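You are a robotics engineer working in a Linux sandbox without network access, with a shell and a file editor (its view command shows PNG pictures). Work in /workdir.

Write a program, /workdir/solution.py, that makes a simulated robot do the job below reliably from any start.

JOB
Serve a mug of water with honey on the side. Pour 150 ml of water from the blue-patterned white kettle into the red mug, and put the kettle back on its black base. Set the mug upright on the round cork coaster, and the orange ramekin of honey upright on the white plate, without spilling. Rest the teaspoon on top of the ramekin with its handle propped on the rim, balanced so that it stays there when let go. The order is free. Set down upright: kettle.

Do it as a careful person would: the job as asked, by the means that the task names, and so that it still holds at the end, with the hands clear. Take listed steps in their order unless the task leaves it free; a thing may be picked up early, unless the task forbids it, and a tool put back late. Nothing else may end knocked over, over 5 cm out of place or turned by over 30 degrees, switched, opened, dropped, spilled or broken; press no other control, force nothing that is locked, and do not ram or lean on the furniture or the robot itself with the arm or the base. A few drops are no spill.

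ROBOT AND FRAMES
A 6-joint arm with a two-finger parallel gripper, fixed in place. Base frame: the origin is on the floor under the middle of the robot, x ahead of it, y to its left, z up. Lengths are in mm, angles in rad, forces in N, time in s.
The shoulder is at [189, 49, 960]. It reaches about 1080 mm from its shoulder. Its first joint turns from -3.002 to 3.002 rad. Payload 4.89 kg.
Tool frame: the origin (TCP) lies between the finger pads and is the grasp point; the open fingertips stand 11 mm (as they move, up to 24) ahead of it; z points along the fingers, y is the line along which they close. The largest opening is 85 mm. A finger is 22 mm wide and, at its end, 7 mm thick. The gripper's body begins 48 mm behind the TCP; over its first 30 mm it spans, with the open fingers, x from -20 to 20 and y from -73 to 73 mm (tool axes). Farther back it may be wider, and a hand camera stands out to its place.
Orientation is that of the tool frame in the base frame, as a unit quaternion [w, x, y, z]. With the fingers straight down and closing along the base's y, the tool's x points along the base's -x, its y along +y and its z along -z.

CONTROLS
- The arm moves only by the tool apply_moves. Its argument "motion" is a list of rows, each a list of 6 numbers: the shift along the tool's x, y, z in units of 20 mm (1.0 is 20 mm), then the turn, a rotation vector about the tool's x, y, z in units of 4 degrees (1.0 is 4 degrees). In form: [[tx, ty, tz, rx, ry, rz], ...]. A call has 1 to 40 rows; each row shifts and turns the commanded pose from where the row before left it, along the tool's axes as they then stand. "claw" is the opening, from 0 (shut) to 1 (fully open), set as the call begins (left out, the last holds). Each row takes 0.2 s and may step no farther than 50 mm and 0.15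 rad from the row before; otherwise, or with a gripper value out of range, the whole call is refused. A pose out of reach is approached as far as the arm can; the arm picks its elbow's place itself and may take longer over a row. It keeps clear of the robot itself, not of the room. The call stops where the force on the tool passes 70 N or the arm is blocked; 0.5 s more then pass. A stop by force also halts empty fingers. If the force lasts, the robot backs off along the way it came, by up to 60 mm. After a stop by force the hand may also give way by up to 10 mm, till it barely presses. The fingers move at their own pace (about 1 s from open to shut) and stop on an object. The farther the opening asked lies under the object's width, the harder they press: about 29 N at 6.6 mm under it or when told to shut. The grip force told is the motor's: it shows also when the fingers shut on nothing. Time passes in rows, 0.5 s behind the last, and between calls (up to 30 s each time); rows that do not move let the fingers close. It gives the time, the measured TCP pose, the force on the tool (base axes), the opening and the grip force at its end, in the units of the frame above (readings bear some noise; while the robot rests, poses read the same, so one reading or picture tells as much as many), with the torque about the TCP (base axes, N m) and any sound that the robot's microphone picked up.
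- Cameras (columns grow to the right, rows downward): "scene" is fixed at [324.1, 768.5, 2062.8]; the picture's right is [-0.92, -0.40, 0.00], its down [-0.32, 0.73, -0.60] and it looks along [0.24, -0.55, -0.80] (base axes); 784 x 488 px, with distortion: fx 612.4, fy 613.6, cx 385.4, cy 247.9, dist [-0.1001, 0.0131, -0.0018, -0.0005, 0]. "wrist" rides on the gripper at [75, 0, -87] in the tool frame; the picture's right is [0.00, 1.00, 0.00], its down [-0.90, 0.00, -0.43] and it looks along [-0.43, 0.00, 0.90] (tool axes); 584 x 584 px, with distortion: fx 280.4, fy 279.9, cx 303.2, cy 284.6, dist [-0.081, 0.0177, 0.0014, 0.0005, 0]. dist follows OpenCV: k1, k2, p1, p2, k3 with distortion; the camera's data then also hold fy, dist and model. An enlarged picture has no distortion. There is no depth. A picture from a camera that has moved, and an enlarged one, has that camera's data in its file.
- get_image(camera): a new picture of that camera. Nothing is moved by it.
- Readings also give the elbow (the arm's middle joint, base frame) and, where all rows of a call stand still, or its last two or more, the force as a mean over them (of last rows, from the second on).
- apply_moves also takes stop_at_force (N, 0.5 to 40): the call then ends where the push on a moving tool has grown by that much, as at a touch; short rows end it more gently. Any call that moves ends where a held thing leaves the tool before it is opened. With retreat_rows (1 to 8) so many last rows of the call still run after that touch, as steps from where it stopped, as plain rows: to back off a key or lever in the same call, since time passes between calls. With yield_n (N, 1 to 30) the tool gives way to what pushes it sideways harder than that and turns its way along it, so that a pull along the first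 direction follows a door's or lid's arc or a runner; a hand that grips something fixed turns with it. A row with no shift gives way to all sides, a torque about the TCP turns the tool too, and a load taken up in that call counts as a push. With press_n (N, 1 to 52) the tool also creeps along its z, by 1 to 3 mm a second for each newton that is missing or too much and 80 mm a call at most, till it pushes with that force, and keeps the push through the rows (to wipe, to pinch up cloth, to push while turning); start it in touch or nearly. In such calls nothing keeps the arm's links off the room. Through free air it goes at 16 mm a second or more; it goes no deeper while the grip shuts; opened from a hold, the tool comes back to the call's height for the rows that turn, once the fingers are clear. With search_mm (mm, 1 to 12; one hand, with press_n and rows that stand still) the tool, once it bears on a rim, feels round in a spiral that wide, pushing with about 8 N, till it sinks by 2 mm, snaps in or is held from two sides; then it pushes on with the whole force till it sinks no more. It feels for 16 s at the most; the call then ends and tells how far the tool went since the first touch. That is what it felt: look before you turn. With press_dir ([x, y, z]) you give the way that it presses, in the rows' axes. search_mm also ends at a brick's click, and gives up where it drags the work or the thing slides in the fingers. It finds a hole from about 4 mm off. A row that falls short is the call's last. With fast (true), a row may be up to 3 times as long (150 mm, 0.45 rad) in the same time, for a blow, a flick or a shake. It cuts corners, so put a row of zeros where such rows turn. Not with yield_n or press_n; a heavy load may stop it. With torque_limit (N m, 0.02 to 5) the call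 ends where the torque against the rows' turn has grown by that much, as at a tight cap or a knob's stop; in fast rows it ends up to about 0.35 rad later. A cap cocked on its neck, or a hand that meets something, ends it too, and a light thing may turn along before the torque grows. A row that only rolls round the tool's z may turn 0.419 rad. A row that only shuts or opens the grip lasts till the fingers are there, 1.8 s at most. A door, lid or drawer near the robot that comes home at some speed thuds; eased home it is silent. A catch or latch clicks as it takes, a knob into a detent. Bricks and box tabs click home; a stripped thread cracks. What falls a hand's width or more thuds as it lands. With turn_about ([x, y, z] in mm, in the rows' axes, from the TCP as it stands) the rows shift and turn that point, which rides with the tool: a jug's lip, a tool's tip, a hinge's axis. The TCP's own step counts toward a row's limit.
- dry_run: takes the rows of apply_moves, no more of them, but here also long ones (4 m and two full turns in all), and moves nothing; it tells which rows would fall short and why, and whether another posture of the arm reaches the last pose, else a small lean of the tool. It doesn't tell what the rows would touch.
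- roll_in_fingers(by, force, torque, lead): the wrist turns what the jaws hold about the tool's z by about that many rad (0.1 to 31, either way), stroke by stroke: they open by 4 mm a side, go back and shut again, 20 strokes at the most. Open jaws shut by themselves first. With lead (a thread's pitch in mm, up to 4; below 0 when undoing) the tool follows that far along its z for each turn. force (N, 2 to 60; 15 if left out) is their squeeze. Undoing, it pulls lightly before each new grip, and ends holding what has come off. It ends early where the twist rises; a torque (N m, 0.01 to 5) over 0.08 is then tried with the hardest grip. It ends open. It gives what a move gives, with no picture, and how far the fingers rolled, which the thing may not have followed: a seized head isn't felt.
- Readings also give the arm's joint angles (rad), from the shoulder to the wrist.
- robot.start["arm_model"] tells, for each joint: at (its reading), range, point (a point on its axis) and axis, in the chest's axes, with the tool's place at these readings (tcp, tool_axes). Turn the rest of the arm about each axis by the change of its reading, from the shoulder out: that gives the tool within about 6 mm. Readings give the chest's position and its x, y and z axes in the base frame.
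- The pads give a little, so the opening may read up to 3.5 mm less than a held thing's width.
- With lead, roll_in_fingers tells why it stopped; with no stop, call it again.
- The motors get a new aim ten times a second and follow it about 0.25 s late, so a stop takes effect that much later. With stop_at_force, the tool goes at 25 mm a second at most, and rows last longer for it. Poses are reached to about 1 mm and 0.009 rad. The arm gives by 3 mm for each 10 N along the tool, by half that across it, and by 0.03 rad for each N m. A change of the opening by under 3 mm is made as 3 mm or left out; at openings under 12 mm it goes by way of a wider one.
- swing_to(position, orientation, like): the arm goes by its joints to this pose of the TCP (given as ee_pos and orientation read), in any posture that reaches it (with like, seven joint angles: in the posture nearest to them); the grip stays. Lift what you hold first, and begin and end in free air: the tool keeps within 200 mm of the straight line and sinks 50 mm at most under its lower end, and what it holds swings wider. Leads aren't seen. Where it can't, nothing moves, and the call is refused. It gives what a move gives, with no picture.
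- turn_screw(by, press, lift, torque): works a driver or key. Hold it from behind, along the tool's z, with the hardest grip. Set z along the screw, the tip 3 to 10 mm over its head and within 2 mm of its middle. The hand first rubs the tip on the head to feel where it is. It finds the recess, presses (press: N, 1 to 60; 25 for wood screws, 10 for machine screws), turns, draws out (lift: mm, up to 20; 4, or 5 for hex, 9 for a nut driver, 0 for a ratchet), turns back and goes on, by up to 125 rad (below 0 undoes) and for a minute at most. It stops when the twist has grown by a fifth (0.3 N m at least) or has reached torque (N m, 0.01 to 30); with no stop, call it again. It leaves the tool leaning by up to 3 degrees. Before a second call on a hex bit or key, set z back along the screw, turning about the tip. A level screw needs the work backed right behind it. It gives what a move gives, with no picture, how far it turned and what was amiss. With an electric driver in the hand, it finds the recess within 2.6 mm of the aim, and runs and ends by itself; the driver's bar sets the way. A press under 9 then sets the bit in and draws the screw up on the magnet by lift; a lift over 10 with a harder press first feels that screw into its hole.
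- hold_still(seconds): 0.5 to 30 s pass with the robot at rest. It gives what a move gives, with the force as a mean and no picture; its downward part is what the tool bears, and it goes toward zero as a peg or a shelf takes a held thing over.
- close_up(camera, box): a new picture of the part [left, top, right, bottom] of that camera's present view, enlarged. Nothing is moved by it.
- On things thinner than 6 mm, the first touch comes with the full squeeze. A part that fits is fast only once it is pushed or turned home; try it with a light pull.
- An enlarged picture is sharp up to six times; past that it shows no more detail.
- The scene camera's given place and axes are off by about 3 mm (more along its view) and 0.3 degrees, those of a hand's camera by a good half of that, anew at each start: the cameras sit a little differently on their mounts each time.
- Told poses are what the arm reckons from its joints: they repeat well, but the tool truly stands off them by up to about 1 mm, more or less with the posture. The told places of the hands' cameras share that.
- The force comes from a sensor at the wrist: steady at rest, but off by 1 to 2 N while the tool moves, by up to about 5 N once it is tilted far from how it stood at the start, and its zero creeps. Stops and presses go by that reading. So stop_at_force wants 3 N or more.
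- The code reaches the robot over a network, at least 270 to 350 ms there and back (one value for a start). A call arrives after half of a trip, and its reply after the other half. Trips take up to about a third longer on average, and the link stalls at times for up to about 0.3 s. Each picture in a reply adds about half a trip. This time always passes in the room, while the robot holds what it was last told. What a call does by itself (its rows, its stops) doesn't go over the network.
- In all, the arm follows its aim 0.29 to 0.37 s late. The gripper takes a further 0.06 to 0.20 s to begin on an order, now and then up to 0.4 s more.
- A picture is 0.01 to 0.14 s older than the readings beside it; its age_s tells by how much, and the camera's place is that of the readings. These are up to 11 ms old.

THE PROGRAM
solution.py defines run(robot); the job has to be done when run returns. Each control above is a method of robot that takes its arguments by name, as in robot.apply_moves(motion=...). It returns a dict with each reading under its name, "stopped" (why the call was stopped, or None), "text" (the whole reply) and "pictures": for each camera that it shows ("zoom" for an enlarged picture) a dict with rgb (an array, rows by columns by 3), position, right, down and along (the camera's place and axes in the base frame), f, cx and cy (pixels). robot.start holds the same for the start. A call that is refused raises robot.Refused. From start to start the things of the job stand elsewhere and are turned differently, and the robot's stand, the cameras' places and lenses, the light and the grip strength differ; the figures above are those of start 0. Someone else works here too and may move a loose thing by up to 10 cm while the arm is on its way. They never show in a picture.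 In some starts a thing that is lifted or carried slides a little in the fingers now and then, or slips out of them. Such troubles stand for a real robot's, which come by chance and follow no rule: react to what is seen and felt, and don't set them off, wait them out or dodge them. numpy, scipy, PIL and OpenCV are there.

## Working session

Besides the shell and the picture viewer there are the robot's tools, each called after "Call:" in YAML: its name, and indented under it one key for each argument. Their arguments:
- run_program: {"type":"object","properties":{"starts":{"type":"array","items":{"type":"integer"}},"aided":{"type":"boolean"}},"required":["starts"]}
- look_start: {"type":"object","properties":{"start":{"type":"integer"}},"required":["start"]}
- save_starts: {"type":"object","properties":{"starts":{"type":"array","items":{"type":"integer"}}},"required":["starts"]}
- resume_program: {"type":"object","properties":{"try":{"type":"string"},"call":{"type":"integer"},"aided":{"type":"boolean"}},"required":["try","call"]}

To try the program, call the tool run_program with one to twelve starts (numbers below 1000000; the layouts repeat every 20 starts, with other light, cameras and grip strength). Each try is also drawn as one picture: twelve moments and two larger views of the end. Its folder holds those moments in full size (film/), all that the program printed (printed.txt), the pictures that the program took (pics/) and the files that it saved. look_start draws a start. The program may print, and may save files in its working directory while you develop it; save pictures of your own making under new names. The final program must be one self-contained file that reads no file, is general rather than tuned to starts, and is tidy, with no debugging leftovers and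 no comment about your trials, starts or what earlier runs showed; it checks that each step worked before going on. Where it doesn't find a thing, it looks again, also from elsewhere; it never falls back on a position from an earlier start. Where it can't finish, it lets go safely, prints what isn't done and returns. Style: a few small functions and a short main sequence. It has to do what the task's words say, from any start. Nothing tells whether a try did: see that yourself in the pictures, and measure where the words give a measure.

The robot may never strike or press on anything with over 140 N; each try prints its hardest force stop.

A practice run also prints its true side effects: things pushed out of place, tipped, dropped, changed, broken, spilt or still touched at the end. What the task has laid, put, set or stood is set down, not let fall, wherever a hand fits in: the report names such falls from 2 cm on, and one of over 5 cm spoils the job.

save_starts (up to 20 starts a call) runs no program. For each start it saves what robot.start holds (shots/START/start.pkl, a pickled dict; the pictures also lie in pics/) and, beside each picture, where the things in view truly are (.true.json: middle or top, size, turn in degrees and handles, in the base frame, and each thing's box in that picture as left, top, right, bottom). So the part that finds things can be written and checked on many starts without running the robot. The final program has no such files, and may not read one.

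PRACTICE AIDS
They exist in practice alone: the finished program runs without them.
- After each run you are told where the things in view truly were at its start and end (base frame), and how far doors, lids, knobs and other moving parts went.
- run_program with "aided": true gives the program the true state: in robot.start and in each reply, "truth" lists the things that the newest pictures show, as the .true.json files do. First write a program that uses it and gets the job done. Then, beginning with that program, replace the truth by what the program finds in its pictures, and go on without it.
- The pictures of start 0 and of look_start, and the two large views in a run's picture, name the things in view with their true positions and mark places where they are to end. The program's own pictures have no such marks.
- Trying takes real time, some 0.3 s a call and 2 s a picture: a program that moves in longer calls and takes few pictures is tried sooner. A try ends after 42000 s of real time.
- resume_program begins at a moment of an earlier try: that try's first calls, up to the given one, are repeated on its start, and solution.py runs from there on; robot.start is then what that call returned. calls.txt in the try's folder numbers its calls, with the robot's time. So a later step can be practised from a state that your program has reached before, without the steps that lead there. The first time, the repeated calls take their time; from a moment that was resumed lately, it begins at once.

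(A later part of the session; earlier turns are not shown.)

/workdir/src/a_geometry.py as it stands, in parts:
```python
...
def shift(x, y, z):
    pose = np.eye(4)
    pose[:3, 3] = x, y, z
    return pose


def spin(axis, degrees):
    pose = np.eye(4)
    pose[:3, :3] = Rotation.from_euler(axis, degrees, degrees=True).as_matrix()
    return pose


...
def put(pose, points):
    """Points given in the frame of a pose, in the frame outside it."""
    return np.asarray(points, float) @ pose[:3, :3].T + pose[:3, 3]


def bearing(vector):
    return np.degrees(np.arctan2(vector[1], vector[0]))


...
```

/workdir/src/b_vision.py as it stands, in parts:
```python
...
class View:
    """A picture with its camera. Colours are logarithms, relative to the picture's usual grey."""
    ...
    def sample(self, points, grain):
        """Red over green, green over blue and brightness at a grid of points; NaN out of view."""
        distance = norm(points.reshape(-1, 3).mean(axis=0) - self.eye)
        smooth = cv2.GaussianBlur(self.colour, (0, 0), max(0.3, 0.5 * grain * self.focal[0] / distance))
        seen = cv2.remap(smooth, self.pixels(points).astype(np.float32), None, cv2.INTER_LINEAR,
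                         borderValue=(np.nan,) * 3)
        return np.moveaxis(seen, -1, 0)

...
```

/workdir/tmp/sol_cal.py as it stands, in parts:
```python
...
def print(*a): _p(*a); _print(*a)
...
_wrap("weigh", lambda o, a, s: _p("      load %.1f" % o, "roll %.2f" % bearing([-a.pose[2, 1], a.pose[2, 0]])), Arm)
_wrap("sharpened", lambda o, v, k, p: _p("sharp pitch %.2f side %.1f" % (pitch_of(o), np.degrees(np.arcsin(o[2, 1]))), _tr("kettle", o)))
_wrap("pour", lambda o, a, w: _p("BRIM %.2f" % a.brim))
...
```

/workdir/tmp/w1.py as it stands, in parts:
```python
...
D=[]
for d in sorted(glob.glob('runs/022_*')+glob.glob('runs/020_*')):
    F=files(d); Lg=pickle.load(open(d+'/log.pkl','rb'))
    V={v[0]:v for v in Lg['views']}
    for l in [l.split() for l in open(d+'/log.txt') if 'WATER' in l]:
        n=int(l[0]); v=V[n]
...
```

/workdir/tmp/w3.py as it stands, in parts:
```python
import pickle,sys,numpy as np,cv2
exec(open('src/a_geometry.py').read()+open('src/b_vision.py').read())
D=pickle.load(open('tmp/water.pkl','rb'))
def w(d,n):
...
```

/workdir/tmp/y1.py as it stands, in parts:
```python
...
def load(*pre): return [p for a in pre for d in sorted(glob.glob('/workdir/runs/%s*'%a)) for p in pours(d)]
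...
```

```bash
cd /workdir; cat > tmp/w4.py <<'EOF'
import pickle,sys,numpy as np,glob,re
exec(open('src/a_geometry.py').read()+open('src/b_vision.py').read())
D=pickle.load(open('tmp/water.pkl','rb'))
def w(d,span=32):
    view=View(d['pic'],grey=d['grey']); mug=d['mug']
    depths = np.arange(-10, 92, 0.25)
    far = shift(*mug[:3, 3]) @ spin("z", bearing(mug[:3, 3] - view.eye))
    wall = np.stack([put(far @ spin("z", turn), [(36.4, 0, 93 - depth) for depth in depths]) for turn in range(-span, span+1, 2)], axis=1)
    rg,gb,_=np.median(np.nan_to_num(view.sample(wall, 0.5)), axis=2)
    step = np.r_[-np.ones(8), 0, np.ones(8)] / 8
    rim = np.convolve(rg, step, "same")[:80].argmax()
    band = np.convolve(rg + gb, step, "same") * (depths > depths[rim] + 8) * (depths < 88)
    k=band.argmax(); rest=band[np.abs(depths-depths[k])>6].max()
    return 4.14 * (89.3 - depths[k] + depths[rim]), band.max(), rest
for sp in (20,30,40):
    R=np.array([w(d,sp) for d in D]); R0=np.array([w(d,20) for d in D]) ; full=R0[:,1]>.025
    print(sp,'empty max %.3f'%R[~full,1].max(),'rest max %.3f'%R[full,2].max(),'full min',np.sort(R[full,1])[:4].round(3),'dV %.1f %.1f'%((R-R0)[full,0].mean(),(R-R0)[full,0].std()))
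V={(d['run'],d['n']):w(d,20)[0] for d in D}
rows=[]
for r in sorted(glob.glob('runs/022_*')):
    pit=[];b=None;inp=False
    for l in open(r+'/log.txt'):
        t=l.split()
        if '== pour' in l: pit=[]
        if 'sharp pitch' in l: pit.append((float(t[1]),float(t[4]),float(t[6])))
        if 'BRIM' in l: b=list(pit)
        if 'WATER' in l and b: rows.append((r,V[(r,int(t[0]))],b)); b=None
for r,v,b in rows: print(r[-3:],'%.0f'%v,' '.join('%.2f@%.1f'%(p,t-b[-1][0]) for t,p,s in b[-6:]),'side',b[-1][2])
pickle.dump(rows,open('tmp/rows.pkl','wb'))
EOF
python3 tmp/w4.py
```

```text
20 empty max 0.020 rest max 0.021 full min [0.033 0.054 0.074 0.074] dV 0.0 0.0
30 empty max 0.020 rest max 0.021 full min [0.034 0.055 0.074 0.075] dV -0.2 0.5
40 empty max 0.015 rest max 0.017 full min [0.033 0.07  0.075 0.077] dV -0.3 0.6
202 57 55.03@-27.3 61.79@-24.6 68.31@-20.1 71.11@-14.4 74.13@-8.7 74.14@0.0 side 1.4
202 124 63.52@-23.8 66.51@-21.2 71.05@-18.8 77.02@-14.2 78.31@-8.8 78.28@0.0 side 1.5
202 160 62.12@-24.2 66.38@-21.3 74.28@-18.6 79.26@-14.3 79.64@-8.6 79.59@0.0 side 1.0
202 179 55.55@-21.7 63.06@-18.8 72.19@-15.8 76.16@-13.2 80.32@-8.8 80.32@0.0 side 1.7
203 33 51.23@-18.1 59.63@-15.3 61.94@-13.2 67.71@-8.7 67.64@0.0 side 1.2
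203 118 57.92@-21.4 64.02@-18.7 68.50@-14.3 71.41@-8.9 71.34@0.0 side 1.7
203 142 56.23@-21.6 59.88@-18.8 65.69@-15.8 68.17@-13.4 72.90@-8.8 72.76@0.0 side 1.9
203 168 59.87@-24.5 66.99@-21.6 68.07@-19.3 72.90@-14.2 73.48@-8.7 73.46@0.0 side 1.3
204 67 60.52@-30.4 65.20@-26.0 68.15@-20.1 71.26@-14.3 74.28@-8.8 74.16@0.0 side 1.4
204 119 54.52@-22.0 57.79@-18.6 64.02@-15.7 70.49@-13.1 77.40@-8.6 77.25@0.0 side 1.4
204 164 59.40@-23.9 65.30@-21.3 73.69@-18.6 78.14@-14.3 79.00@-8.7 78.95@0.0 side 1.4
204 179 57.88@-21.3 64.42@-18.6 72.71@-15.9 75.97@-13.2 79.65@-8.7 79.53@0.0 side 1.7
205 41 66.59@-31.0 67.32@-25.5 68.86@-19.8 70.07@-14.3 73.21@-8.6 73.15@0.0 side 0.9
205 95 61.04@-20.6 66.74@-18.1 68.08@-15.6 68.68@-13.2 75.63@-8.8 75.53@0.0 side 2.3
205 150 75.82@-30.1 76.22@-24.7 76.17@-19.3 77.65@-13.9 78.08@-8.6 78.07@0.0 side 0.5
205 168 61.49@-21.6 64.12@-18.7 69.65@-15.8 74.76@-13.3 78.79@-8.9 78.76@0.0 side 1.2
207 60 55.70@-24.9 59.90@-22.0 61.82@-19.6 67.93@-14.8 71.01@-9.0 70.97@0.0 side 0.2
207 125 60.77@-25.1 65.90@-22.1 66.43@-19.6 68.28@-14.9 74.06@-9.0 74.05@0.0 side 1.0
207 144 61.66@-22.0 66.48@-19.0 68.59@-16.4 70.16@-13.9 75.12@-9.1 75.11@0.0 side 1.3
207 167 59.08@-25.7 63.18@-22.7 72.26@-19.7 75.08@-14.9 75.77@-9.0 75.73@0.0 side 0.7
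212 61 60.04@-31.2 62.40@-26.5 64.66@-20.6 67.55@-14.9 70.34@-9.0 70.24@0.0 side 1.1
212 146 64.49@-27.7 65.71@-25.2 72.27@-20.2 74.11@-14.6 74.43@-9.0 74.37@0.0 side 0.5
212 161 60.92@-25.8 64.34@-22.8 70.57@-19.9 74.88@-15.1 75.13@-9.2 75.04@0.0 side 1.1
213 90 60.88@-30.0 62.49@-25.1 66.09@-19.6 69.06@-14.2 71.98@-8.8 71.92@0.0 side 1.4
213 212 59.45@-24.6 62.56@-21.2 68.83@-18.5 74.35@-14.1 77.42@-8.6 77.35@0.0 side 1.6
213 228 55.74@-21.8 59.30@-19.1 64.40@-16.3 72.97@-13.4 77.97@-8.9 77.91@0.0 side 1.5
214 47 58.85@-26.0 60.34@-23.7 63.61@-19.4 68.21@-14.0 71.22@-8.6 71.11@0.0 side 1.3
214 135 57.24@-22.9 60.33@-20.4 66.23@-18.0 74.08@-13.7 75.72@-8.5 75.63@0.0 side 2.2
214 161 57.68@-21.4 59.39@-18.3 65.68@-15.4 71.92@-12.8 76.41@-8.5 76.30@0.0 side 1.6
214 177 56.19@-22.8 59.87@-19.4 66.03@-16.5 72.71@-13.8 77.22@-8.7 77.12@0.0 side 1.9
215 74 61.60@-29.7 65.99@-25.2 67.71@-19.8 68.37@-14.3 70.66@-8.7 70.62@0.0 side 0.8
215 121 63.88@-22.0 63.98@-19.5 61.77@-16.3 67.60@-13.6 73.32@-8.8 73.30@0.0 side -0.4
215 164 59.93@-23.3 67.53@-20.5 68.49@-18.2 73.34@-13.9 74.84@-8.7 74.87@0.0 side 0.4
215 184 53.89@-21.1 62.34@-18.3 69.15@-15.4 71.70@-13.0 75.55@-8.7 75.51@0.0 side 0.8
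216 83 60.85@-29.9 63.11@-25.5 67.88@-19.9 70.78@-14.3 74.15@-8.8 74.08@0.0 side 0.7
216 147 60.14@-24.0 64.39@-21.4 69.24@-18.8 76.83@-14.1 77.24@-8.7 77.31@0.0 side 0.9
216 171 72.11@-26.6 74.13@-24.2 77.93@-19.8 77.91@-14.3 78.50@-8.8 78.49@0.0 side 1.1
218 93 67.48@-32.5 69.05@-26.7 70.22@-21.1 72.22@-14.8 75.21@-8.9 75.19@0.0 side 1.2
218 150 65.66@-25.2 67.95@-22.4 70.97@-19.8 77.38@-15.0 78.06@-9.1 78.07@0.0 side -0.8
218 165 64.91@-24.7 69.29@-21.8 74.77@-19.3 78.53@-14.6 79.03@-8.9 78.98@0.0 side 1.4
219 108 67.36@-31.8 67.18@-26.1 70.26@-20.3 73.12@-14.5 76.44@-8.8 76.39@0.0 side 0.8
219 146 59.50@-21.6 66.77@-18.7 68.90@-16.0 73.43@-13.5 78.28@-8.9 78.25@0.0 side 1.2
219 167 64.51@-24.5 71.82@-21.7 75.22@-19.1 78.76@-14.6 79.46@-8.9 79.41@0.0 side 1.2
```

```bash
cd /workdir; cat > tmp/w5.py <<'EOF'
import pickle,numpy as np
from scipy.optimize import least_squares
rows=pickle.load(open('tmp/rows.pkl','rb')); runs=sorted({r[0] for r in rows})
def sim(p,c,R,mode):
    a,b,k,e,s=p; out=[]; V=0
    for _,v,seq in R:
        T=[(t,th,sd) for t,th,sd in seq]
        # each measured pitch holds from ~1.2 s before its look to ~ the start of the next move
        for j,(t,th,sd) in enumerate(T):
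            t0=t-1.5 if j<len(T)-1 else None
            if t0 is None: continue
            t1=(T[j+1][0]-1.5) if j<len(T)-2 else T[-1][0]+1.5
            if j==len(T)-2: th=(th+T[-1][1])/2
            eq=c+a*(th-75)+b*(th-75)**2+s*abs(sd)
            for _ in range(int((t1-t0)/.1)):
                h=max(0,eq-V); V+=min(h,.1*k*20*(h/20)**e)
        out.append(V-v)
    return out
def fit(free,p0):
    def res(x):
        p=np.array(p0,float); p[free]=x[:len(free)]
        return np.concatenate([sim(p,c,[r for r in rows if r[0]==run],0) for run,c in zip(runs,x[len(free):])])
    c0=[[r for r in rows if r[0]==run][-1] for run in runs]; c0=[v-21*(s[-1][1]-75) for _,v,s in c0]
    f=least_squares(res,np.r_[np.array(p0,float)[free],c0],diff_step=1e-3)
    print(free,f.x[:len(free)].round(3),'rms %.2f'%np.sqrt((f.fun**2).sum()/(len(f.fun)-len(f.x))));print(f.fun.round(0)); return f
fit([0],[21.6,0,9,1,0]); fit([0,1],[21.6,0.01,9,1,0]); fit([0,1,2],[21.6,0.01,.3,1,0]); fit([0,1,2],[21.6,0.01,.3,1.5,0]); fit([0,1,2,3],[21.6,0.01,.3,1.5,0]);fit([0,1,2,4],[21.6,0.01,.3,1.5,0.1])
EOF
python3 tmp/w5.py
```

```text
[0] [21.311] rms 5.40
[-11.  10.   3.  -2.   4.  -2.   5.  -7.  -6.   9.  -0.  -3.   4.   1.
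  -1.  -4.   0.   0.   4.  -5.  -2.   1.   1.   5.  -1.  -5.  -1.   8.
  -4.  -3.  -1.   9.  -1.  -7.  -3.   0.   3.  -5.  -0.   5.  -2.  -1.
   3.]
[0, 1] [21.248 -0.093] rms 5.39
[-10.  10.   2.  -3.   1.  -2.   6.  -6.  -4.   9.  -1.  -4.   5.   1.
  -1.  -5.  -1.   1.   5.  -5.  -3.   1.   2.   6.  -1.  -5.  -1.   8.
  -4.  -3.  -2.   9.  -0.  -7.  -2.   0.   2.  -4.  -1.   4.  -1.  -1.
   2.]
[0, 1, 2] [20.051 -0.187  0.166] rms 5.12
[-7.  8.  2. -4.  2. -5.  6. -3. -2.  6. -1. -3.  6.  0. -1. -5. -1. -3.
  6. -2. -5.  1.  3.  8. -6. -2.  0.  5. -2. -2. -2.  7. -0. -5. -4.  1.
  3. -5. -0.  5. -3. -1.  4.]
[0, 1, 2] [19.877 -0.197  0.094] rms 5.03
[-7.  8.  2. -4.  2. -5.  6. -2. -2.  6. -1. -3.  6.  0. -1. -5. -1. -3.
  5. -1. -5.  1.  4.  8. -6. -2.  0.  4. -2. -2. -2.  7. -0. -5. -4. -0.
  3. -5. -1.  6. -3. -2.  4.]
[0, 1, 2, 3] [19.947 -0.18   0.    10.747] rms 5.05
[-7.  8.  2. -3.  1. -4.  5. -2. -2.  7. -2. -3.  6. -0. -2. -4. -1. -3.
  4. -1. -5.  0.  5.  8. -5. -3.  0.  5. -3. -2. -1.  7. -1. -5. -3. -1.
  4. -4. -2.  6. -1. -2.  4.]
[0, 1, 2, 4] [19.874 -0.197  0.094  0.118] rms 5.12
[-7.  8.  2. -4.  2. -5.  6. -2. -2.  6. -1. -3.  6.  0. -1. -5. -1. -3.
  5. -1. -5.  1.  4.  8. -6. -2.  0.  4. -2. -2. -2.  7. -0. -5. -4. -0.
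  3. -5. -1.  6. -3. -2.  4.]/workdir/tmp/w5.py:16: RuntimeWarning: overflow encountered in scalar power
  h=max(0,eq-V); V+=min(h,.1*k*20*(h/20)**e)
```

```bash
cd /workdir; cat >> tmp/w5.py <<'EOF'
f=fit([0,1],[21.6,0.01,9,1,0])
import re
T={}
for run in runs:
    L=open(run+'/log.txt').read().split('\n'); k=0
    for i,l in enumerate(L):
        if 'BRIM' in l: T[(run,k)]=(L[i-2],L[i-1]); k+=1
cnt={}
for (run,v,seq),r in zip(rows,f.fun):
    k=cnt.get(run,0); cnt[run]=k+1
    a,b=T[(run,k)]
    print(run[-3:],k,'%4.0f short %5.1f'%(v,r),'steps',' '.join('%.1f'%(seq[-1][1]-s[1]) for s in seq[-5:-1]),'|',re.search(r'tcp.*gap',a).group(0),b[b.index('sharp'):])
EOF
python3 tmp/w5.py 2>/dev/null | tail -43
```

```text
202 0   57 short  -9.7 steps 12.4 5.8 3.0 0.0 | tcp [-123.3    7.    96.3] phi 71.1 psi -1.5 lean 1.7 gap sharp pitch 74.14 side 1.4 err c [-2.1 -0.3 -1.2] h [-1.1  0.3 -0.6] tilt 74
202 1  124 short  10.4 steps 11.8 7.2 1.3 -0.0 | tcp [-124.8    8.3  101.8] phi 79.1 psi -1.5 lean 0.3 gap sharp pitch 78.28 side 1.5 err c [-2.9 -0.2 -0.8] h [-1.3  0.9  0.1] tilt 78
202 2  160 short   2.3 steps 13.2 5.3 0.3 -0.0 | tcp [-125.9    9.1  103.7] phi 81.0 psi -0.6 lean 0.1 gap sharp pitch 79.59 side 1.0 err c [-1.8  0.  -1.4] h [-0.8  0.5 -0.6] tilt 79
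202 3  179 short  -3.0 steps 17.3 8.1 4.2 0.0 | tcp [-123.5    8.3   95.6] phi 70.9 psi -1.5 lean 2.0 gap sharp pitch 80.32 side 1.7 err c [-2.7  0.4 -1.2] h [-0.9  0.8 -0.4] tilt 80
203 0   33 short   0.9 steps 16.4 8.0 5.7 -0.1 | tcp [-125.9    8.2   98.3] phi 71.6 psi -1.7 lean 1.5 gap sharp pitch 67.64 side 1.2 err c [-4.3  2.8 -2.4] h [-2.8  3.2 -1.4] tilt 68
203 1  118 short  -1.6 steps 13.4 7.3 2.8 -0.1 | tcp [-126.3    9.1   97.5] phi 74.7 psi -2.5 lean 2.7 gap sharp pitch 71.34 side 1.7 err c [-4.1  2.4 -2.6] h [-2.5  2.7 -1.5] tilt 71
203 2  142 short   6.3 steps 12.9 7.1 4.6 -0.1 | tcp [-128.3    7.6  104.5] phi 84.5 psi -2.4 lean 1.2 gap sharp pitch 72.76 side 1.9 err c [-4.7  1.9 -2.8] h [-2.9  3.  -2.4] tilt 73
203 3  168 short  -5.7 steps 6.5 5.4 0.6 -0.0 | tcp [-126.7    6.7   98.3] phi 76.4 psi -1.2 lean 1.3 gap sharp pitch 73.46 side 1.3 err c [-4.3  2.  -2.4] h [-3.2  2.1 -1.8] tilt 73
204 0   67 short  -4.4 steps 9.0 6.0 2.9 -0.1 | tcp [-127.4    8.   106.8] phi 85.6 psi -0.7 lean 1.0 gap sharp pitch 74.16 side 1.4 err c [ 1.2  0.5 -3.7] h [ 2.1  1.  -2. ] tilt 74
204 1  119 short   9.4 steps 19.5 13.2 6.8 -0.2 | tcp [-127.3    8.4  107.2] phi 86.2 psi -0.7 lean 1.4 gap sharp pitch 77.25 side 1.4 err c [ 1.2 -0.  -2.7] h [ 2.3  0.9 -1.9] tilt 77
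204 2  164 short  -1.0 steps 13.7 5.3 0.8 -0.0 | tcp [-127.2    9.3  106.2] phi 85.0 psi -1.6 lean 1.0 gap sharp pitch 78.95 side 1.4 err c [ 1.1  0.5 -3. ] h [ 2.1  0.9 -2.1] tilt 79
204 3  179 short  -4.0 steps 15.1 6.8 3.6 -0.1 | tcp [-127.     8.4  106.1] phi 85.4 psi -2.9 lean -0.2 gap sharp pitch 79.53 side 1.7 err c [ 1.2  0.2 -3.5] h [ 2.7  1.  -1.7] tilt 79
205 0   41 short   4.8 steps 5.8 4.3 3.1 -0.1 | tcp [-125.4    7.   100. ] phi 78.9 psi 0.2 lean -3.1 gap sharp pitch 73.15 side 0.9 err c [-2.   1.4 -1. ] h [-0.2  3.3  0.5] tilt 73
205 1   95 short   1.2 steps 8.8 7.5 6.8 -0.1 | tcp [-125.1    8.3  100.8] phi 79.2 psi -1.5 lean 0.9 gap sharp pitch 75.53 side 2.3 err c [-3.2  1.  -1.6] h [0.7 2.9 0.1] tilt 75
205 2  150 short  -1.4 steps 1.8 1.9 0.4 -0.0 | tcp [-124.8    9.3  117.2] phi 105.5 psi -0.7 lean -0.4 gap sharp pitch 78.07 side 0.5 err c [-1.3  2.  -2.1] h [-0.4  3.1 -1.2] tilt 78
205 3  168 short  -4.6 steps 14.6 9.1 4.0 -0.0 | tcp [-126.     9.5  102.4] phi 81.3 psi -0.9 lean -1.2 gap sharp pitch 78.76 side 1.2 err c [-1.8  2.  -1.2] h [ 0.1  2.9 -0.3] tilt 78
207 0   60 short  -0.7 steps 11.1 9.1 3.0 -0.0 | tcp [-123.3    8.8  124. ] phi 105.9 psi 0.1 lean -2.6 gap sharp pitch 70.97 side 0.2 err c [-1.5  0.1  0.3] h [-1.1  0.3  1.4] tilt 71
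207 1  125 short   0.7 steps 8.1 7.6 5.8 -0.0 | tcp [-125.2    9.5  103.8] phi 80.6 psi -1.1 lean 0.5 gap sharp pitch 74.05 side 1.0 err c [-2.3 -0.7 -0.2] h [-1.2  0.5  0.5] tilt 74
207 2  144 short   4.7 steps 8.6 6.5 5.0 -0.0 | tcp [-124.8    9.7  102.5] phi 79.2 psi -1.3 lean 1.3 gap sharp pitch 75.11 side 1.3 err c [-2.5 -0.8  0. ] h [-1.2  0.7  0.8] tilt 75
207 3  167 short  -4.7 steps 12.6 3.5 0.7 -0.0 | tcp [-125.2    9.1  115.8] phi 96.5 psi -0.3 lean 1.7 gap sharp pitch 75.73 side 0.7 err c [-1.4  0.6 -0.8] h [-0.8  0.1  1. ] tilt 76
212 0   61 short  -3.0 steps 7.8 5.6 2.7 -0.1 | tcp [-126.4    8.1  104.7] phi 84.2 psi -0.2 lean 0.1 gap sharp pitch 70.24 side 1.1 err c [-1.6  2.4 -0. ] h [-0.1  1.5  0.8] tilt 70
212 1  146 short   1.5 steps 8.7 2.1 0.3 -0.1 | tcp [-126.1    7.7  104.7] phi 85.3 psi -0.8 lean 0.3 gap sharp pitch 74.37 side 0.5 err c [-1.5  1.2 -0.6] h [-1.4  1.2  0.1] tilt 74
212 2  161 short   1.6 steps 10.7 4.5 0.2 -0.1 | tcp [-126.1    7.3  104.7] phi 84.9 psi -1.2 lean 0.8 gap sharp pitch 75.04 side 1.1 err c [-1.7  2.3 -0.4] h [-0.7  1.2  0.4] tilt 75
213 0   90 short   5.5 steps 9.4 5.8 2.9 -0.1 | tcp [-125.8    7.6  106.5] phi 85.9 psi 0.2 lean 0.6 gap sharp pitch 71.92 side 1.4 err c [-1.1  1.9  0.1] h [1.6 1.3 1.4] tilt 72
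213 1  212 short  -0.8 steps 14.8 8.5 3.0 -0.1 | tcp [-125.4    9.2  106.2] phi 86.3 psi -2.3 lean -0.3 gap sharp pitch 77.35 side 1.6 err c [-0.1  1.9  0.3] h [1.9 1.4 1.1] tilt 77
213 2  228 short  -4.8 steps 18.6 13.5 4.9 -0.1 | tcp [-125.1    6.7  105.6] phi 85.8 psi -1.9 lean 0.7 gap sharp pitch 77.91 side 1.5 err c [-0.4  1.7 -0.3] h [1.9 1.3 0.5] tilt 78
214 0   47 short  -1.2 steps 10.8 7.5 2.9 -0.1 | tcp [-126.8    9.   109.1] phi 83.0 psi -1.4 lean -1.7 gap sharp pitch 71.11 side 1.3 err c [ 2.6 -2.3 -3.1] h [ 4.6 -1.2 -2. ] tilt 71
214 1  135 short   7.9 steps 15.3 9.4 1.5 -0.1 | tcp [-127.     7.3  109.5] phi 83.5 psi -2.3 lean 1.8 gap sharp pitch 75.63 side 2.2 err c [ 2.1 -2.4 -2.9] h [ 4.8 -1.3 -2.2] tilt 75
214 2  161 short  -3.6 steps 16.9 10.6 4.4 -0.1 | tcp [-127.     7.1  110.2] phi 83.9 psi -0.0 lean 1.0 gap sharp pitch 76.30 side 1.6 err c [ 3.6 -3.  -2.9] h [ 4.8 -1.9 -2. ] tilt 76
214 3  177 short  -3.1 steps 17.3 11.1 4.4 -0.1 | tcp [-126.8    8.7  109.9] phi 84.0 psi -2.4 lean 1.0 gap sharp pitch 77.12 side 1.9 err c [ 3.6 -2.6 -2.7] h [ 4.8 -1.6 -1.8] tilt 77
215 0   74 short  -1.7 steps 4.6 2.9 2.2 -0.0 | tcp [-124.1    6.5  102.2] phi 79.3 psi 2.2 lean -8.7 gap sharp pitch 70.62 side 0.8 err c [1.5 0.6 0.9] h [ 3.9 -0.   1.9] tilt 71
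215 1  121 short   8.9 steps 9.3 11.5 5.7 -0.0 | tcp [-124.5    4.   112.2] phi 92.2 psi 2.8 lean -6.0 gap sharp pitch 73.30 side -0.4 err c [1.9 0.6 0.5] h [3.6 0.2 2. ] tilt 73
215 2  164 short  -0.4 steps 7.3 6.4 1.5 0.0 | tcp [-123.5    7.   100.8] phi 76.8 psi 1.5 lean -4.1 gap sharp pitch 74.87 side 0.4 err c [1.1 0.2 0.5] h [4.  0.4 1.2] tilt 75
215 3  184 short  -6.8 steps 13.2 6.4 3.8 -0.0 | tcp [-122.5    7.9   99.4] phi 73.9 psi -1.1 lean -0.2 gap sharp pitch 75.51 side 0.8 err c [2.8 0.4 1. ] h [3.6 0.4 1.8] tilt 76
216 0   83 short  -2.2 steps 11.0 6.2 3.3 -0.1 | tcp [-125.1    9.8  105. ] phi 85.0 psi -1.7 lean 0.3 gap sharp pitch 74.08 side 0.7 err c [-2.6  2.   0.6] h [-2.1  2.1  1.3] tilt 74
216 1  147 short   0.4 steps 12.9 8.1 0.5 0.1 | tcp [-125.2    7.8  104.2] phi 84.6 psi -1.2 lean 1.0 gap sharp pitch 77.31 side 0.9 err c [-2.5  1.5  0.3] h [-1.4  2.2  1.2] tilt 77
216 2  171 short   1.8 steps 4.4 0.6 0.6 -0.0 | tcp [-125.     9.6  106. ] phi 86.4 psi -1.6 lean 0.7 gap sharp pitch 78.49 side 1.1 err c [-3.2  1.5  0.1] h [-1.5  1.8  1. ] tilt 78
218 0   93 short  -3.7 steps 6.1 5.0 3.0 -0.0 | tcp [-124.1    7.6   99.8] phi 76.5 psi -1.7 lean 1.2 gap sharp pitch 75.19 side 1.2 err c [-2.8 -0.4  0.1] h [-1.8  0.2  0.8] tilt 75
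218 1  150 short  -0.6 steps 10.1 7.1 0.7 0.0 | tcp [-124.4    2.9  101.9] phi 80.2 psi 1.2 lean 2.0 gap sharp pitch 78.07 side -0.8 err c [-3.2 -0.4  0.4] h [-2.2  0.9  1.3] tilt 78
218 2  165 short   4.3 steps 9.7 4.2 0.5 -0.0 | tcp [-124.2    8.3  100.1] phi 77.4 psi -2.0 lean 1.4 gap sharp pitch 78.98 side 1.4 err c [-2.5 -0.2 -0.2] h [-1.5  1.3  0.6] tilt 79
219 0  108 short  -1.2 steps 9.2 6.1 3.3 -0.0 | tcp [-127.     7.   107.7] phi 84.1 psi -0.6 lean 0.1 gap sharp pitch 76.39 side 0.8 err c [-1.6 -3.7 -2.3] h [-0.1 -2.9 -1.5] tilt 76
219 1  146 short  -1.0 steps 11.5 9.3 4.8 -0.0 | tcp [-126.1    8.2  102.9] phi 77.3 psi -1.1 lean -1.0 gap sharp pitch 78.25 side 1.2 err c [-1.7 -3.7 -2.7] h [ 0.3 -2.9 -0.8] tilt 78
219 2  167 short   2.3 steps 7.6 4.2 0.6 -0.0 | tcp [-126.7    8.3  107.6] phi 83.9 psi -0.5 lean -0.8 gap sharp pitch 79.41 side 1.2 err c [-1.7 -3.2 -2.4] h [-0.1 -3.  -0.6] tilt 79
```

```bash
cd /workdir; cat src/d_kettle_vision.py src/e_arm.py
```

```text
# The kettle is a cone with three rows of ten blue diamonds. Its handle's middle line, as (x, z):
HANDLE = np.array([(-94, 160), (-109, 155), (-123, 133), (-127, 107), (-122, 84), (-113, 64), (-97, 53)])
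DIAMOND = np.array([26.9j, 13.9 + 2j, 8.5 - 10.6j, -15.2j])
SPOUT = np.array([125, 0, 168])


def bluest_ray(view):
    """The ray to the part of a picture that is richest in fine blue lines."""
    rg, gb, light = np.moveaxis(cv2.GaussianBlur(view.colour, (0, 0), 1), -1, 0)
    blue = cv2.morphologyEx(np.maximum(-rg - gb, 0), cv2.MORPH_TOPHAT, np.ones((11, 11)))
    blue = cv2.GaussianBlur(ramp(blue, 0.08, 0.2) * (light > -1.2), (0, 0), 20)
    return view.rays(np.argwhere(blue == blue.max())[:1, ::-1])[0]


def coloured_rays(view):
    """Rays to an even sample of the deep blue pixels, of the pale ones beside them, and of all pale ones."""
    rg, gb, light = np.moveaxis(cv2.GaussianBlur(view.colour, (0, 0), 0.7), -1, 0)
    blue = (rg + gb < -0.4) & (rg < -0.12) & (light > -2)
    pale = (rg + gb > -0.15) & (light > -0.9)
    pale[int(0.8 * len(pale)):] = False     # the gripper has pale pins
    beside = pale & (cv2.dilate(blue.astype(np.uint8), np.ones((7, 7))) > 0)
    drawn = np.random.default_rng(0).random(blue.shape) < min(500 / (blue.sum() + 1), 0.3)
    return [view.rays(np.argwhere(drawn & kind)[:, ::-1]) for kind in (blue, beside, pale)]


def off_pattern(kettle, eye, rays):
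    """How far each ray misses the blue pattern of a kettle in this pose; below zero inside it."""
    start, rays = put(inv(kettle), eye), rays @ kettle[:3, :3]
    radius, slope = 81.1 - 0.075 * start[2], -0.075 * rays[:, 2]
    a = rays[:, 0] ** 2 + rays[:, 1] ** 2 - slope ** 2
    b = rays[:, :2] @ start[:2] - radius * slope
    c = start[:2] @ start[:2] - radius ** 2
    x, y, z = (start + rays * ((-b - np.sqrt(np.maximum(b * b - a * c, 0))) / a)[:, None]).T
    around = np.degrees(np.arctan2(y, x))
    spot = 1.27 * np.abs((around + [[0], [18], [0]]) % 36 - 18) + 1j * (z - [[41], [89.1], [137.2]])
    miss = np.abs(spot) - 4.5
    for corner, side in zip(DIAMOND, np.diff(DIAMOND)):
        miss = np.minimum(miss, np.abs(spot - corner - side * np.clip(((spot - corner) / side).real, 0, 1)) - 1.6)
    miss = miss.min(axis=0)
    miss = np.maximum(miss, 2 * ramp(z, 148, 152) - 2)      # the top row lacks its tips
    facing = np.clip(-(x * rays[:, 0] + y * rays[:, 1]) / np.hypot(x, y), 0.3, 1)
    return miss * facing + np.maximum(np.hypot(x, y) - 81.1 + 0.075 * z, 0)


def best_kettle(view, guesses, pivot=(0, 0, 90), doubt=(20, 20, 10, 3, 3, 8)):
    """The kettle's pose, fitted from the best of the guesses; None if the pattern is not seen.

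    The doubt is how far a guess may be off: in mm along the kettle's axes, and in degrees around them at the pivot.
    """
    middle = put(guesses[0], [0, 0, 90]) - view.eye
    blue, beside, pale = (rays[norm(np.cross(rays, middle), axis=1) < 140] for rays in coloured_rays(view))
    if len(blue) < 60:
        return None

    def misfit(x, guess, scale, others):
        miss = off_pattern(nudged(guess, pivot, x * doubt), view.eye, np.vstack([blue, others]))
        miss = np.maximum(np.r_[miss[:len(blue)], -miss[len(blue):]] + 0.3, 0)
        return np.r_[np.sqrt(np.log1p((miss / scale) ** 2) * 200 / len(blue)), x]

    def fitted(guess):
        x = np.zeros(6)
        for scale, others in ((6, beside[:0]), (1.5, beside)):
            x = least_squares(misfit, x, args=(guess, scale, others), ftol=1e-3).x
        return nudged(guess, pivot, x * doubt)

    def agreement(kettle):
        """High if the blue lies on the pattern, and nothing pale does."""
        right = np.sum(off_pattern(kettle, view.eye, blue) < 0.7)
        return right / (len(blue) + np.sum(off_pattern(kettle, view.eye, pale) < -0.3))

    kettle = max(map(fitted, guesses), key=agreement)
    return kettle if agreement(kettle) > 0.5 else None


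def sharpened(view, kettle, pivot):
    """The kettle's pose to a tenth of a degree, from the edges of its pattern in a close view."""
    rg, gb, light = np.moveaxis(cv2.GaussianBlur(view.colour, (0, 0), 0.7), -1, 0)
    level = rg + gb + 0.35
    slope = np.dstack(np.gradient(level)[::-1])
    steep = norm(slope, axis=2)
    by_pale = cv2.dilate(((level > 0.2) & (light > -0.9)).astype(np.uint8), np.ones((5, 5))) > 0
    edge = (np.abs(level) < steep / 2) & (steep > 0.08) & by_pale & (light > -1.6)
    rays = view.rays(np.argwhere(edge)[:, ::-1] - slope[edge] * (level[edge] / steep[edge] ** 2)[:, None])
    rays = rays[np.abs(off_pattern(kettle, view.eye, rays)) < 2]

    def misfit(x):
        return np.r_[off_pattern(nudged(kettle, pivot, x[:6]), view.eye, rays) + x[6], x / 30]

    x = np.zeros(7)     # the nudge, and how much wider the blur makes the lines
    for scale in (0.6, 0.25):
        x = least_squares(misfit, x, loss="cauchy", f_scale=scale, ftol=1e-5).x
    return nudged(kettle, pivot, x[:6])


def handle_seen(view, kettle):
    """How much of the handle's outline is seen where a kettle in this pose has it."""
    line = np.insert(HANDLE, 1, 0, axis=1)
    line = put(kettle, np.concatenate([np.linspace(a, b, 4, endpoint=False) for a, b in zip(line, line[1:])]))
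    across = np.cross(np.gradient(line, axis=0), line - view.eye)
    across /= norm(across, axis=1, keepdims=True)
    light = view.sample(line[:, None] + across[:, None] * np.arange(-14, 15)[:, None], 1)[2]
    slope = np.diff(np.nan_to_num(light), axis=1)
    edges = np.abs((slope / (np.abs(slope) + 0.02)).mean(axis=0))
    return np.minimum(edges[:11], edges[15:26]).max()


# ---------------------------------------------------------------- the arm

JOINTS = [0, 1, 3, 4, 5, 6]
CAMERA = np.array([75, 0, -87])
HUB = shift(560, -50, 1130) @ spin("y", 180)

# The hand and the tall things as balls (x, y, z, radius).
HAND = np.array([(75, 0, -90, 28), (-45, 0, -105, 28), (0, 40, -55, 26), (0, -40, -55, 26)])
FINGERS = np.array([(0, 0, 2, 22)])
BALLS = {"mug": [(0, 0, 40, 42), (55, 0, 55, 30), *((*point, 22) for point in circle(20, 73, 6))],
         "ramekin": [(*point, 22) for point in circle(22, 20, 6)],
         "spoon": [(60, 0, 10, 10), (-60, 0, 10, 10)],
         "kettle": [(0, 0, 45, 88), (0, 0, 135, 80), (-95, 0, 110, 48), (95, 0, 75, 22), (120, 0, 160, 16)]}

# The kitchen as boxes, from the kettle's base in its corner: x to the left wall, y away from the right one.
FAR = 3000
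ROOM = np.array([((-415, -FAR, 0), (FAR, FAR, COUNTER)),        # left counter
                 ((-FAR, -FAR, 0), (FAR, 425, COUNTER)),        # right counter
                 ((225, -FAR, 0), (FAR, FAR, FAR)),             # left wall
                 ((-FAR, -FAR, 0), (FAR, -205, FAR)),           # right wall
                 ((-380, -FAR, 1355), (FAR, 120, FAR)),         # wall cabinet
                 ((-FAR, -FAR, 1080), (-430, -120, FAR)),       # curtains
                 ((190, 110, 900), (FAR, 160, 1125)),           # plug and cord
                 ((-1050, -FAR, 900), (-880, 110, 1400))])      # tap


def balls_at(pose, balls):
    balls = np.array(balls, float)
    return np.c_[put(pose, balls[:, :3]), balls[:, 3]]


class Arm:
    """The robot, with what it knows of the room and of the things in it."""

    def __init__(self, robot):
        self.robot = robot
        self.note(robot.start)
        self.zero, self.limits, self.points, self.axes = (
            np.array(robot.start["arm_model"][key])[JOINTS] for key in ("at", "range", "point", "axis"))
        self.points = self.points + robot.start["chest position"]
        self.tool = self.pose
        self.room = None        # the frame of ROOM
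        self.things = {}        # where each thing was last seen or put
        self.held = None        # the name of the thing in the hand
        self.in_hand = None     # its pose in the tool frame
        self.brim = 65          # the kettle's tilt up to which no water runs out

    def note(self, reading):
        w, x, y, z = reading["orientation"]
        self.pose = shift(*reading["ee_pos"])
        self.pose[:3, :3] = Rotation.from_quat([x, y, z, w]).as_matrix()
        self.joints = np.array(reading["joint angles"])[JOINTS]
        self.gripping = reading["finger_gap"] > 0.8 and reading["finger_force"] > 8
        self.stopped = reading["stopped"]

    def links(self, joints):
        """The tool's pose at these joint angles, and a point and the axis of each joint."""
        turns = Rotation.from_rotvec(self.axes * (joints - self.zero)[:, None]).as_matrix()
        pose, points, axes = np.eye(4), [], []
        for point, axis, turn in zip(self.points, self.axes, turns):
            points.append(put(pose, point))
            axes.append(pose[:3, :3] @ axis)
            step = shift(*(point - turn @ point))
            step[:3, :3] = turn
            pose = pose @ step
        return pose @ self.tool, np.array(points), np.array(axes)

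    def solve(self, goal, joints):
        """The nearby joint angles for a pose; None near a joint's limit or a singular posture."""
        for _ in range(12):
            pose, points, axes = self.links(joints)
            error = np.r_[goal[:3, 3] - pose[:3, 3], 300 * Rotation.from_matrix(goal[:3, :3] @ pose[:3, :3].T).as_rotvec()]
            if norm(error) < 1:
                inside = (self.limits[:, 0] + 0.1 < joints).all() and (joints < self.limits[:, 1] - 0.1).all()
                return joints if inside and joints[2] > 0.3 and abs(np.sin(joints[4])) > 0.2 else None
            slopes = np.c_[np.cross(axes, pose[:3, 3] - points), 300 * axes].T
            joints = joints + np.clip(np.linalg.lstsq(slopes, error, rcond=None)[0], -0.4, 0.4)
        return None

    def gaps(self, joints, touching):
        """The least distance of the arm, with its load, from each part of the room and each tall thing."""
        pose, (_, shoulder, elbow, wrist1, wrist2, _), axes = self.links(joints)
        side, wrist3 = axes[1], put(pose, [0, 0, -242])
        rods = [(shoulder, elbow + 131 * side, 58), (elbow + 140 * side, elbow, 65), (elbow, wrist1, 45),
                (wrist1 - 20 * side, wrist2, 46), (wrist2 + 25 * axes[4], wrist3, 46),
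                (put(pose, [0, 0, -262]), put(pose, [0, 0, -90]), 46)]
        arm = np.vstack([np.linspace([*a, r], [*b, r], 6) for a, b, r in rods] + [balls_at(pose, HAND)])
        load = [balls_at(pose @ self.in_hand, BALLS[self.held])] if self.held else []
        own = np.vstack([arm, balls_at(pose, FINGERS), *load])[:, None]
        inside = put(inv(self.room), own[..., :3])
        room = norm(inside - np.clip(inside, ROOM[:, 0], ROOM[:, 1]), axis=2) - own[..., 3]
        room[len(arm):, :2] = np.inf    # fingers and load may come down to the counter
        gaps = list(room.min(axis=0))
        for name in self.things.keys() & BALLS.keys() - {self.held, touching}:
            other = balls_at(self.things[name], BALLS[name])
            gaps.append((norm(own[..., :3] - other[:, :3], axis=2) - own[..., 3] - other[:, 3]).min())
        return np.array(gaps)

    def risk(self, route, then, touching):
        """How much closer than 20 mm to things a route comes, with the poses that are to follow it."""
        joints, worst = self.joints, 0
        for poses, spared in (([self.pose, *route], None), ([route[-1], *then], touching)):
            for pose in in_steps(poses, 40, 10):
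                joints = self.solve(pose, joints)
                if joints is None:
                    return np.inf
                worst = max(worst, norm(np.maximum(20 - self.gaps(joints, spared), 0)))
        return worst

    def travel(self, options, touching=None, speed=200, **extra):
        """Go by a clear route to the first pose of one of the options, and return that option.

        An option is a list of poses to be taken in turn. Earlier options are preferred.
        """
        best = (np.inf,)
        for rank, (goal, *then) in enumerate(options):
            low, high = sorted((self.pose[2, 3], goal[2, 3]))
            routes = [[goal]] + [[raised(pose, z - pose[2, 3]) for pose in (self.pose, goal)] + [goal]
                                 for z in (high, low, high + 70, high + 140)]
            for detour, route in enumerate(routes):
                if 0.1 * rank + detour < best[0]:
                    cost = self.risk(route, then, touching) + 0.1 * rank + detour
                    best = min(best, (cost, route, [goal, *then]), key=lambda choice: choice[0])
        if best[0] > 35:
            raise Trouble("there is no clear way")
        self.move(*best[1], speed=speed, **extra)
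        return best[2]

    def rows(self, poses, speed, turn):
        """The rows that go straight through the poses at so many mm and degrees a second."""
        way = [self.pose, *in_steps([self.pose, *poses], speed / 5, turn / 5)]
        steps = [inv(a) @ b for a, b in zip(way, way[1:])]
        return np.array([[*step[:3, 3] / 20, *Rotation.from_matrix(step[:3, :3]).as_rotvec(degrees=True) / 4]
                         for step in steps]).tolist()

    def move(self, *poses, speed=100, turn=30, gap=None, touch=None):
        """Go through the poses, or till a touch of so many N."""
        rows = self.rows(poses, speed, turn)
        options = ({} if gap is None else {"claw": gap / 85}) | ({"stop_at_force": touch} if touch else {})
        for first in range(0, len(rows), 40):
            self.note(self.robot.apply_moves(motion=rows[first:first + 40], **options))
            if self.stopped:
                break
        if not touch and (self.stopped or norm(self.pose[:3, 3] - poses[-1][:3, 3]) > 12):
            raise Trouble(f"the arm fell short: {self.stopped}")

    def grip(self, gap):
        self.note(self.robot.apply_moves(motion=[[0] * 6] * 4, claw=gap / 85))

    def swing(self, joints):
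        """Change the arm's posture, in free air."""
        pose = self.links(joints)[0]
        x, y, z, w = Rotation.from_matrix(pose[:3, :3]).as_quat().tolist()
        self.note(self.robot.swing_to(position=pose[:3, 3].tolist(), orientation=[w, x, y, z],
                                      like=np.insert(joints, 2, 0).tolist()))

    def weigh(self, seconds):
        """Rest for a while; the mean load on the wrist in g."""
        reading = self.robot.hold_still(seconds=seconds)
        self.note(reading)
        return -102 * reading["mean force"][2]

    def look(self, camera="wrist"):
        return View(self.robot.get_image(camera=camera)["pictures"][camera], self.robot)
```

```bash
cd /workdir; cat > tmp/w6.py <<'EOF'
import glob,numpy as np
for r in sorted(glob.glob('runs/022_*')):
    seq=[];on=False;out=[]
    for l in open(r+'/log.txt'):
        t=l.split()
        if '== pour' in l: seq=[]
        if ' load ' in l: seq.append(('L',float(t[3])))
        if 'sharp pitch' in l and seq: seq.append(('P',float(t[4])))
        if 'BRIM' in l:
            s=seq[:-2]; print(r[-3:],' | '.join('%.1f: %.1f'%(s[i+1][1],s[i][1]-s[i+2][1]) for i in range(0,len(s),3)),' rest %.1f'%(s[-1][1]-seq[-2][1])); break
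EOF
python3 tmp/w6.py; for s in 212 205; do grep -n -B12 -A8 "Trouble" runs/022_start$s/log.txt | cut -c1-170; done
```

```text
202 68.3: -1.0 | 71.1: -2.0 | 74.1: 17.3  rest 13.3
203 67.7: 17.3  rest 8.2
204 65.2: -5.1 | 68.2: 2.0 | 71.3: 2.0 | 74.3: 13.3  rest 8.1
205 66.6: -2.1 | 67.3: 8.1 | 68.9: 1.0 | 70.1: -3.1 | 73.2: 12.2  rest 2.1
207 67.9: -3.0 | 71.0: 19.4  rest 15.3
212 62.4: -1.1 | 64.7: 0.0 | 67.5: 2.1 | 70.3: 17.4  rest 13.2
213 62.5: -1.0 | 66.1: -2.1 | 69.1: 10.2 | 72.0: 20.4  rest 11.2
214 63.6: 0.0 | 68.2: 13.3 | 71.2: 14.3  rest 17.3
215 66.0: 0.0 | 67.7: 0.0 | 68.4: 3.1 | 70.7: 16.3  rest 13.3
216 63.1: 1.1 | 67.9: -1.0 | 70.8: -3.0 | 74.2: 34.7  rest 5.1
218 67.5: 0.0 | 69.0: -1.0 | 70.2: -3.1 | 72.2: 9.2 | 75.2: 26.5  rest 10.2
219 63.9: 3.0 | 65.5: -1.0 | 67.4: -1.0 | 67.2: -2.1 | 70.3: -1.0 | 73.1: 10.2 | 76.4: 40.8  rest 16.3
12- 17  36.2 spot plate 10 score 0.69 [ 703.9 -397.4  915. ] err [-1.1  0.6  0. ] tilt 0
13- 18  38.7 == set_down wall 110 []
14- 19  43.7     apply_moves STOP stopped in row 20: the force on the tool changed by as much as was asked; the commanded pose now lies on the row's line, as far along as
15- 23  50.0 spot plate 12 score 0.92 [ 703.7 -398.   915. ] err [-1.3 -0.   0. ] tilt 0
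16- 23  50.0 spot ramekin 25 score 1.00 [ 704.3 -396.7  920. ] err [-1.7  0.3  0. ] tilt 0
17- 23  50.0 lies_on ramekin plate True
18- 23  50.0 == bring_mug wall 148 []
19- 25  54.3 spot coaster 140 score 1.00 [555.9  62.  915. ] err [-1.1  0.   0. ] tilt 0
20- 27  58.3 spot mug 140 score 1.00 [946.9 284.3 915. ] err [-1.4 -2.6  0. ] dyaw 4.1 tilt 0
21- 27  58.3 == pick_up wall 169 ['mug']
22- 29  60.6 spot mug 140 score 1.00 [946.9 284.5 915. ] err [-1.4 -2.5  0. ] dyaw 3.7 tilt 0
23- 31  63.5 spot mug 6 score 0.11 None truth [886.0, 276.0, 962.0]
24: 31  63.5 Trouble: the mug has moved
25- 31  63.5 == bring_mug wall 184 []
26- 33  67.4 spot coaster 140 score 1.00 [555.9  61.7 915. ] err [-1.1 -0.3  0. ] tilt 0
27- 35  71.6 spot mug 140 score 1.00 [878.4 292.6 915. ] err [-1.9 -2.1  0. ] dyaw 1.6 tilt 0
28- 37  74.2 spot mug 30 score 1.00 [879.4 292.6 915. ] err [-0.9 -2.   0. ] dyaw -7.5 tilt 0
29- 37  74.2 == pick_up wall 219 ['mug']
30- 39  76.1 spot mug 140 score 1.00 [879.3 292.6 915. ] err [-1.  -2.1  0. ] dyaw -7.6 tilt 0
31- 41  80.1 spot mug 6 score 0.88 [880.9 292.2 915. ] err [ 0.6 -2.5  0. ] dyaw -5.7 tilt 0
32- 43  84.4     apply_moves  None [843.3, 298.9, 1003.6] F [-0.3, -1.2, 0.3] gap 30.0 0.0 []
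12- 17  31.0 spot plate 10 score 0.48 [ 657.2 -335.8  915. ] err [-1.8 -0.8  0. ] tilt 0
13- 18  33.4 == set_down wall 107 []
14- 19  38.1     apply_moves STOP stopped in row 20: the force on the tool changed by as much as was asked; the commanded pose now lies on the row's line, as far along as
15- 23  44.1 spot plate 12 score 0.96 [ 656.9 -334.5  915. ] err [-2.1  0.5  0. ] tilt 0
16- 23  44.1 spot ramekin 25 score 1.00 [ 656.6 -335.4  920. ] err [-1.4  0.6  0. ] tilt 0
17- 23  44.1 lies_on ramekin plate True
18- 23  44.1 == bring_mug wall 141 []
19- 25  47.5 spot coaster 140 score 0.86 [599.8  25.8 915. ] err [-2.2 -0.2  0. ] tilt 0
20- 27  50.9 spot mug 140 score 1.00 [768.2 167.3 915. ] err [-0.3  0.   0. ] dyaw -0.4 tilt 0
21- 27  50.9 == pick_up wall 159 ['mug']
22- 29  53.8 spot mug 140 score 1.00 [767.7 167.6 915. ] err [-0.8  0.4  0. ] dyaw 2.8 tilt 0
23- 31  55.8 spot mug 6 score 0.10 None truth [711.0, 213.0, 962.0]
24: 31  55.8 Trouble: the mug has moved
25- 31  55.8 == bring_mug wall 174 []
26- 33  58.2 spot coaster 140 score 0.92 [599.8  25.8 915. ] err [-2.2 -0.2  0. ] tilt 0
27- 35  61.5 spot mug 140 score 1.00 [699.6 196.7 915. ] err [-0.3 -0.3  0. ] dyaw 0.2 tilt 0
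28- 37  64.4 spot mug 30 score 1.00 [698.8 197.  915. ] err [-1. -0.  0.] dyaw 4.2 tilt 0
29- 37  64.4 == pick_up wall 197 ['mug']
30- 39  66.0 spot mug 140 score 1.00 [698.8 197.  915. ] err [-1.1  0.   0. ] dyaw 3.2 tilt 0
31- 41  68.5 spot mug 6 score 0.90 [698.3 196.6 915. ] err [-1.5 -0.4  0. ] dyaw -0.5 tilt 0
32- 43  72.6     apply_moves  None [710.1, 159.8, 1004.5] F [0.5, 0.0, 0.7] gap 29.9 0.2 []
```

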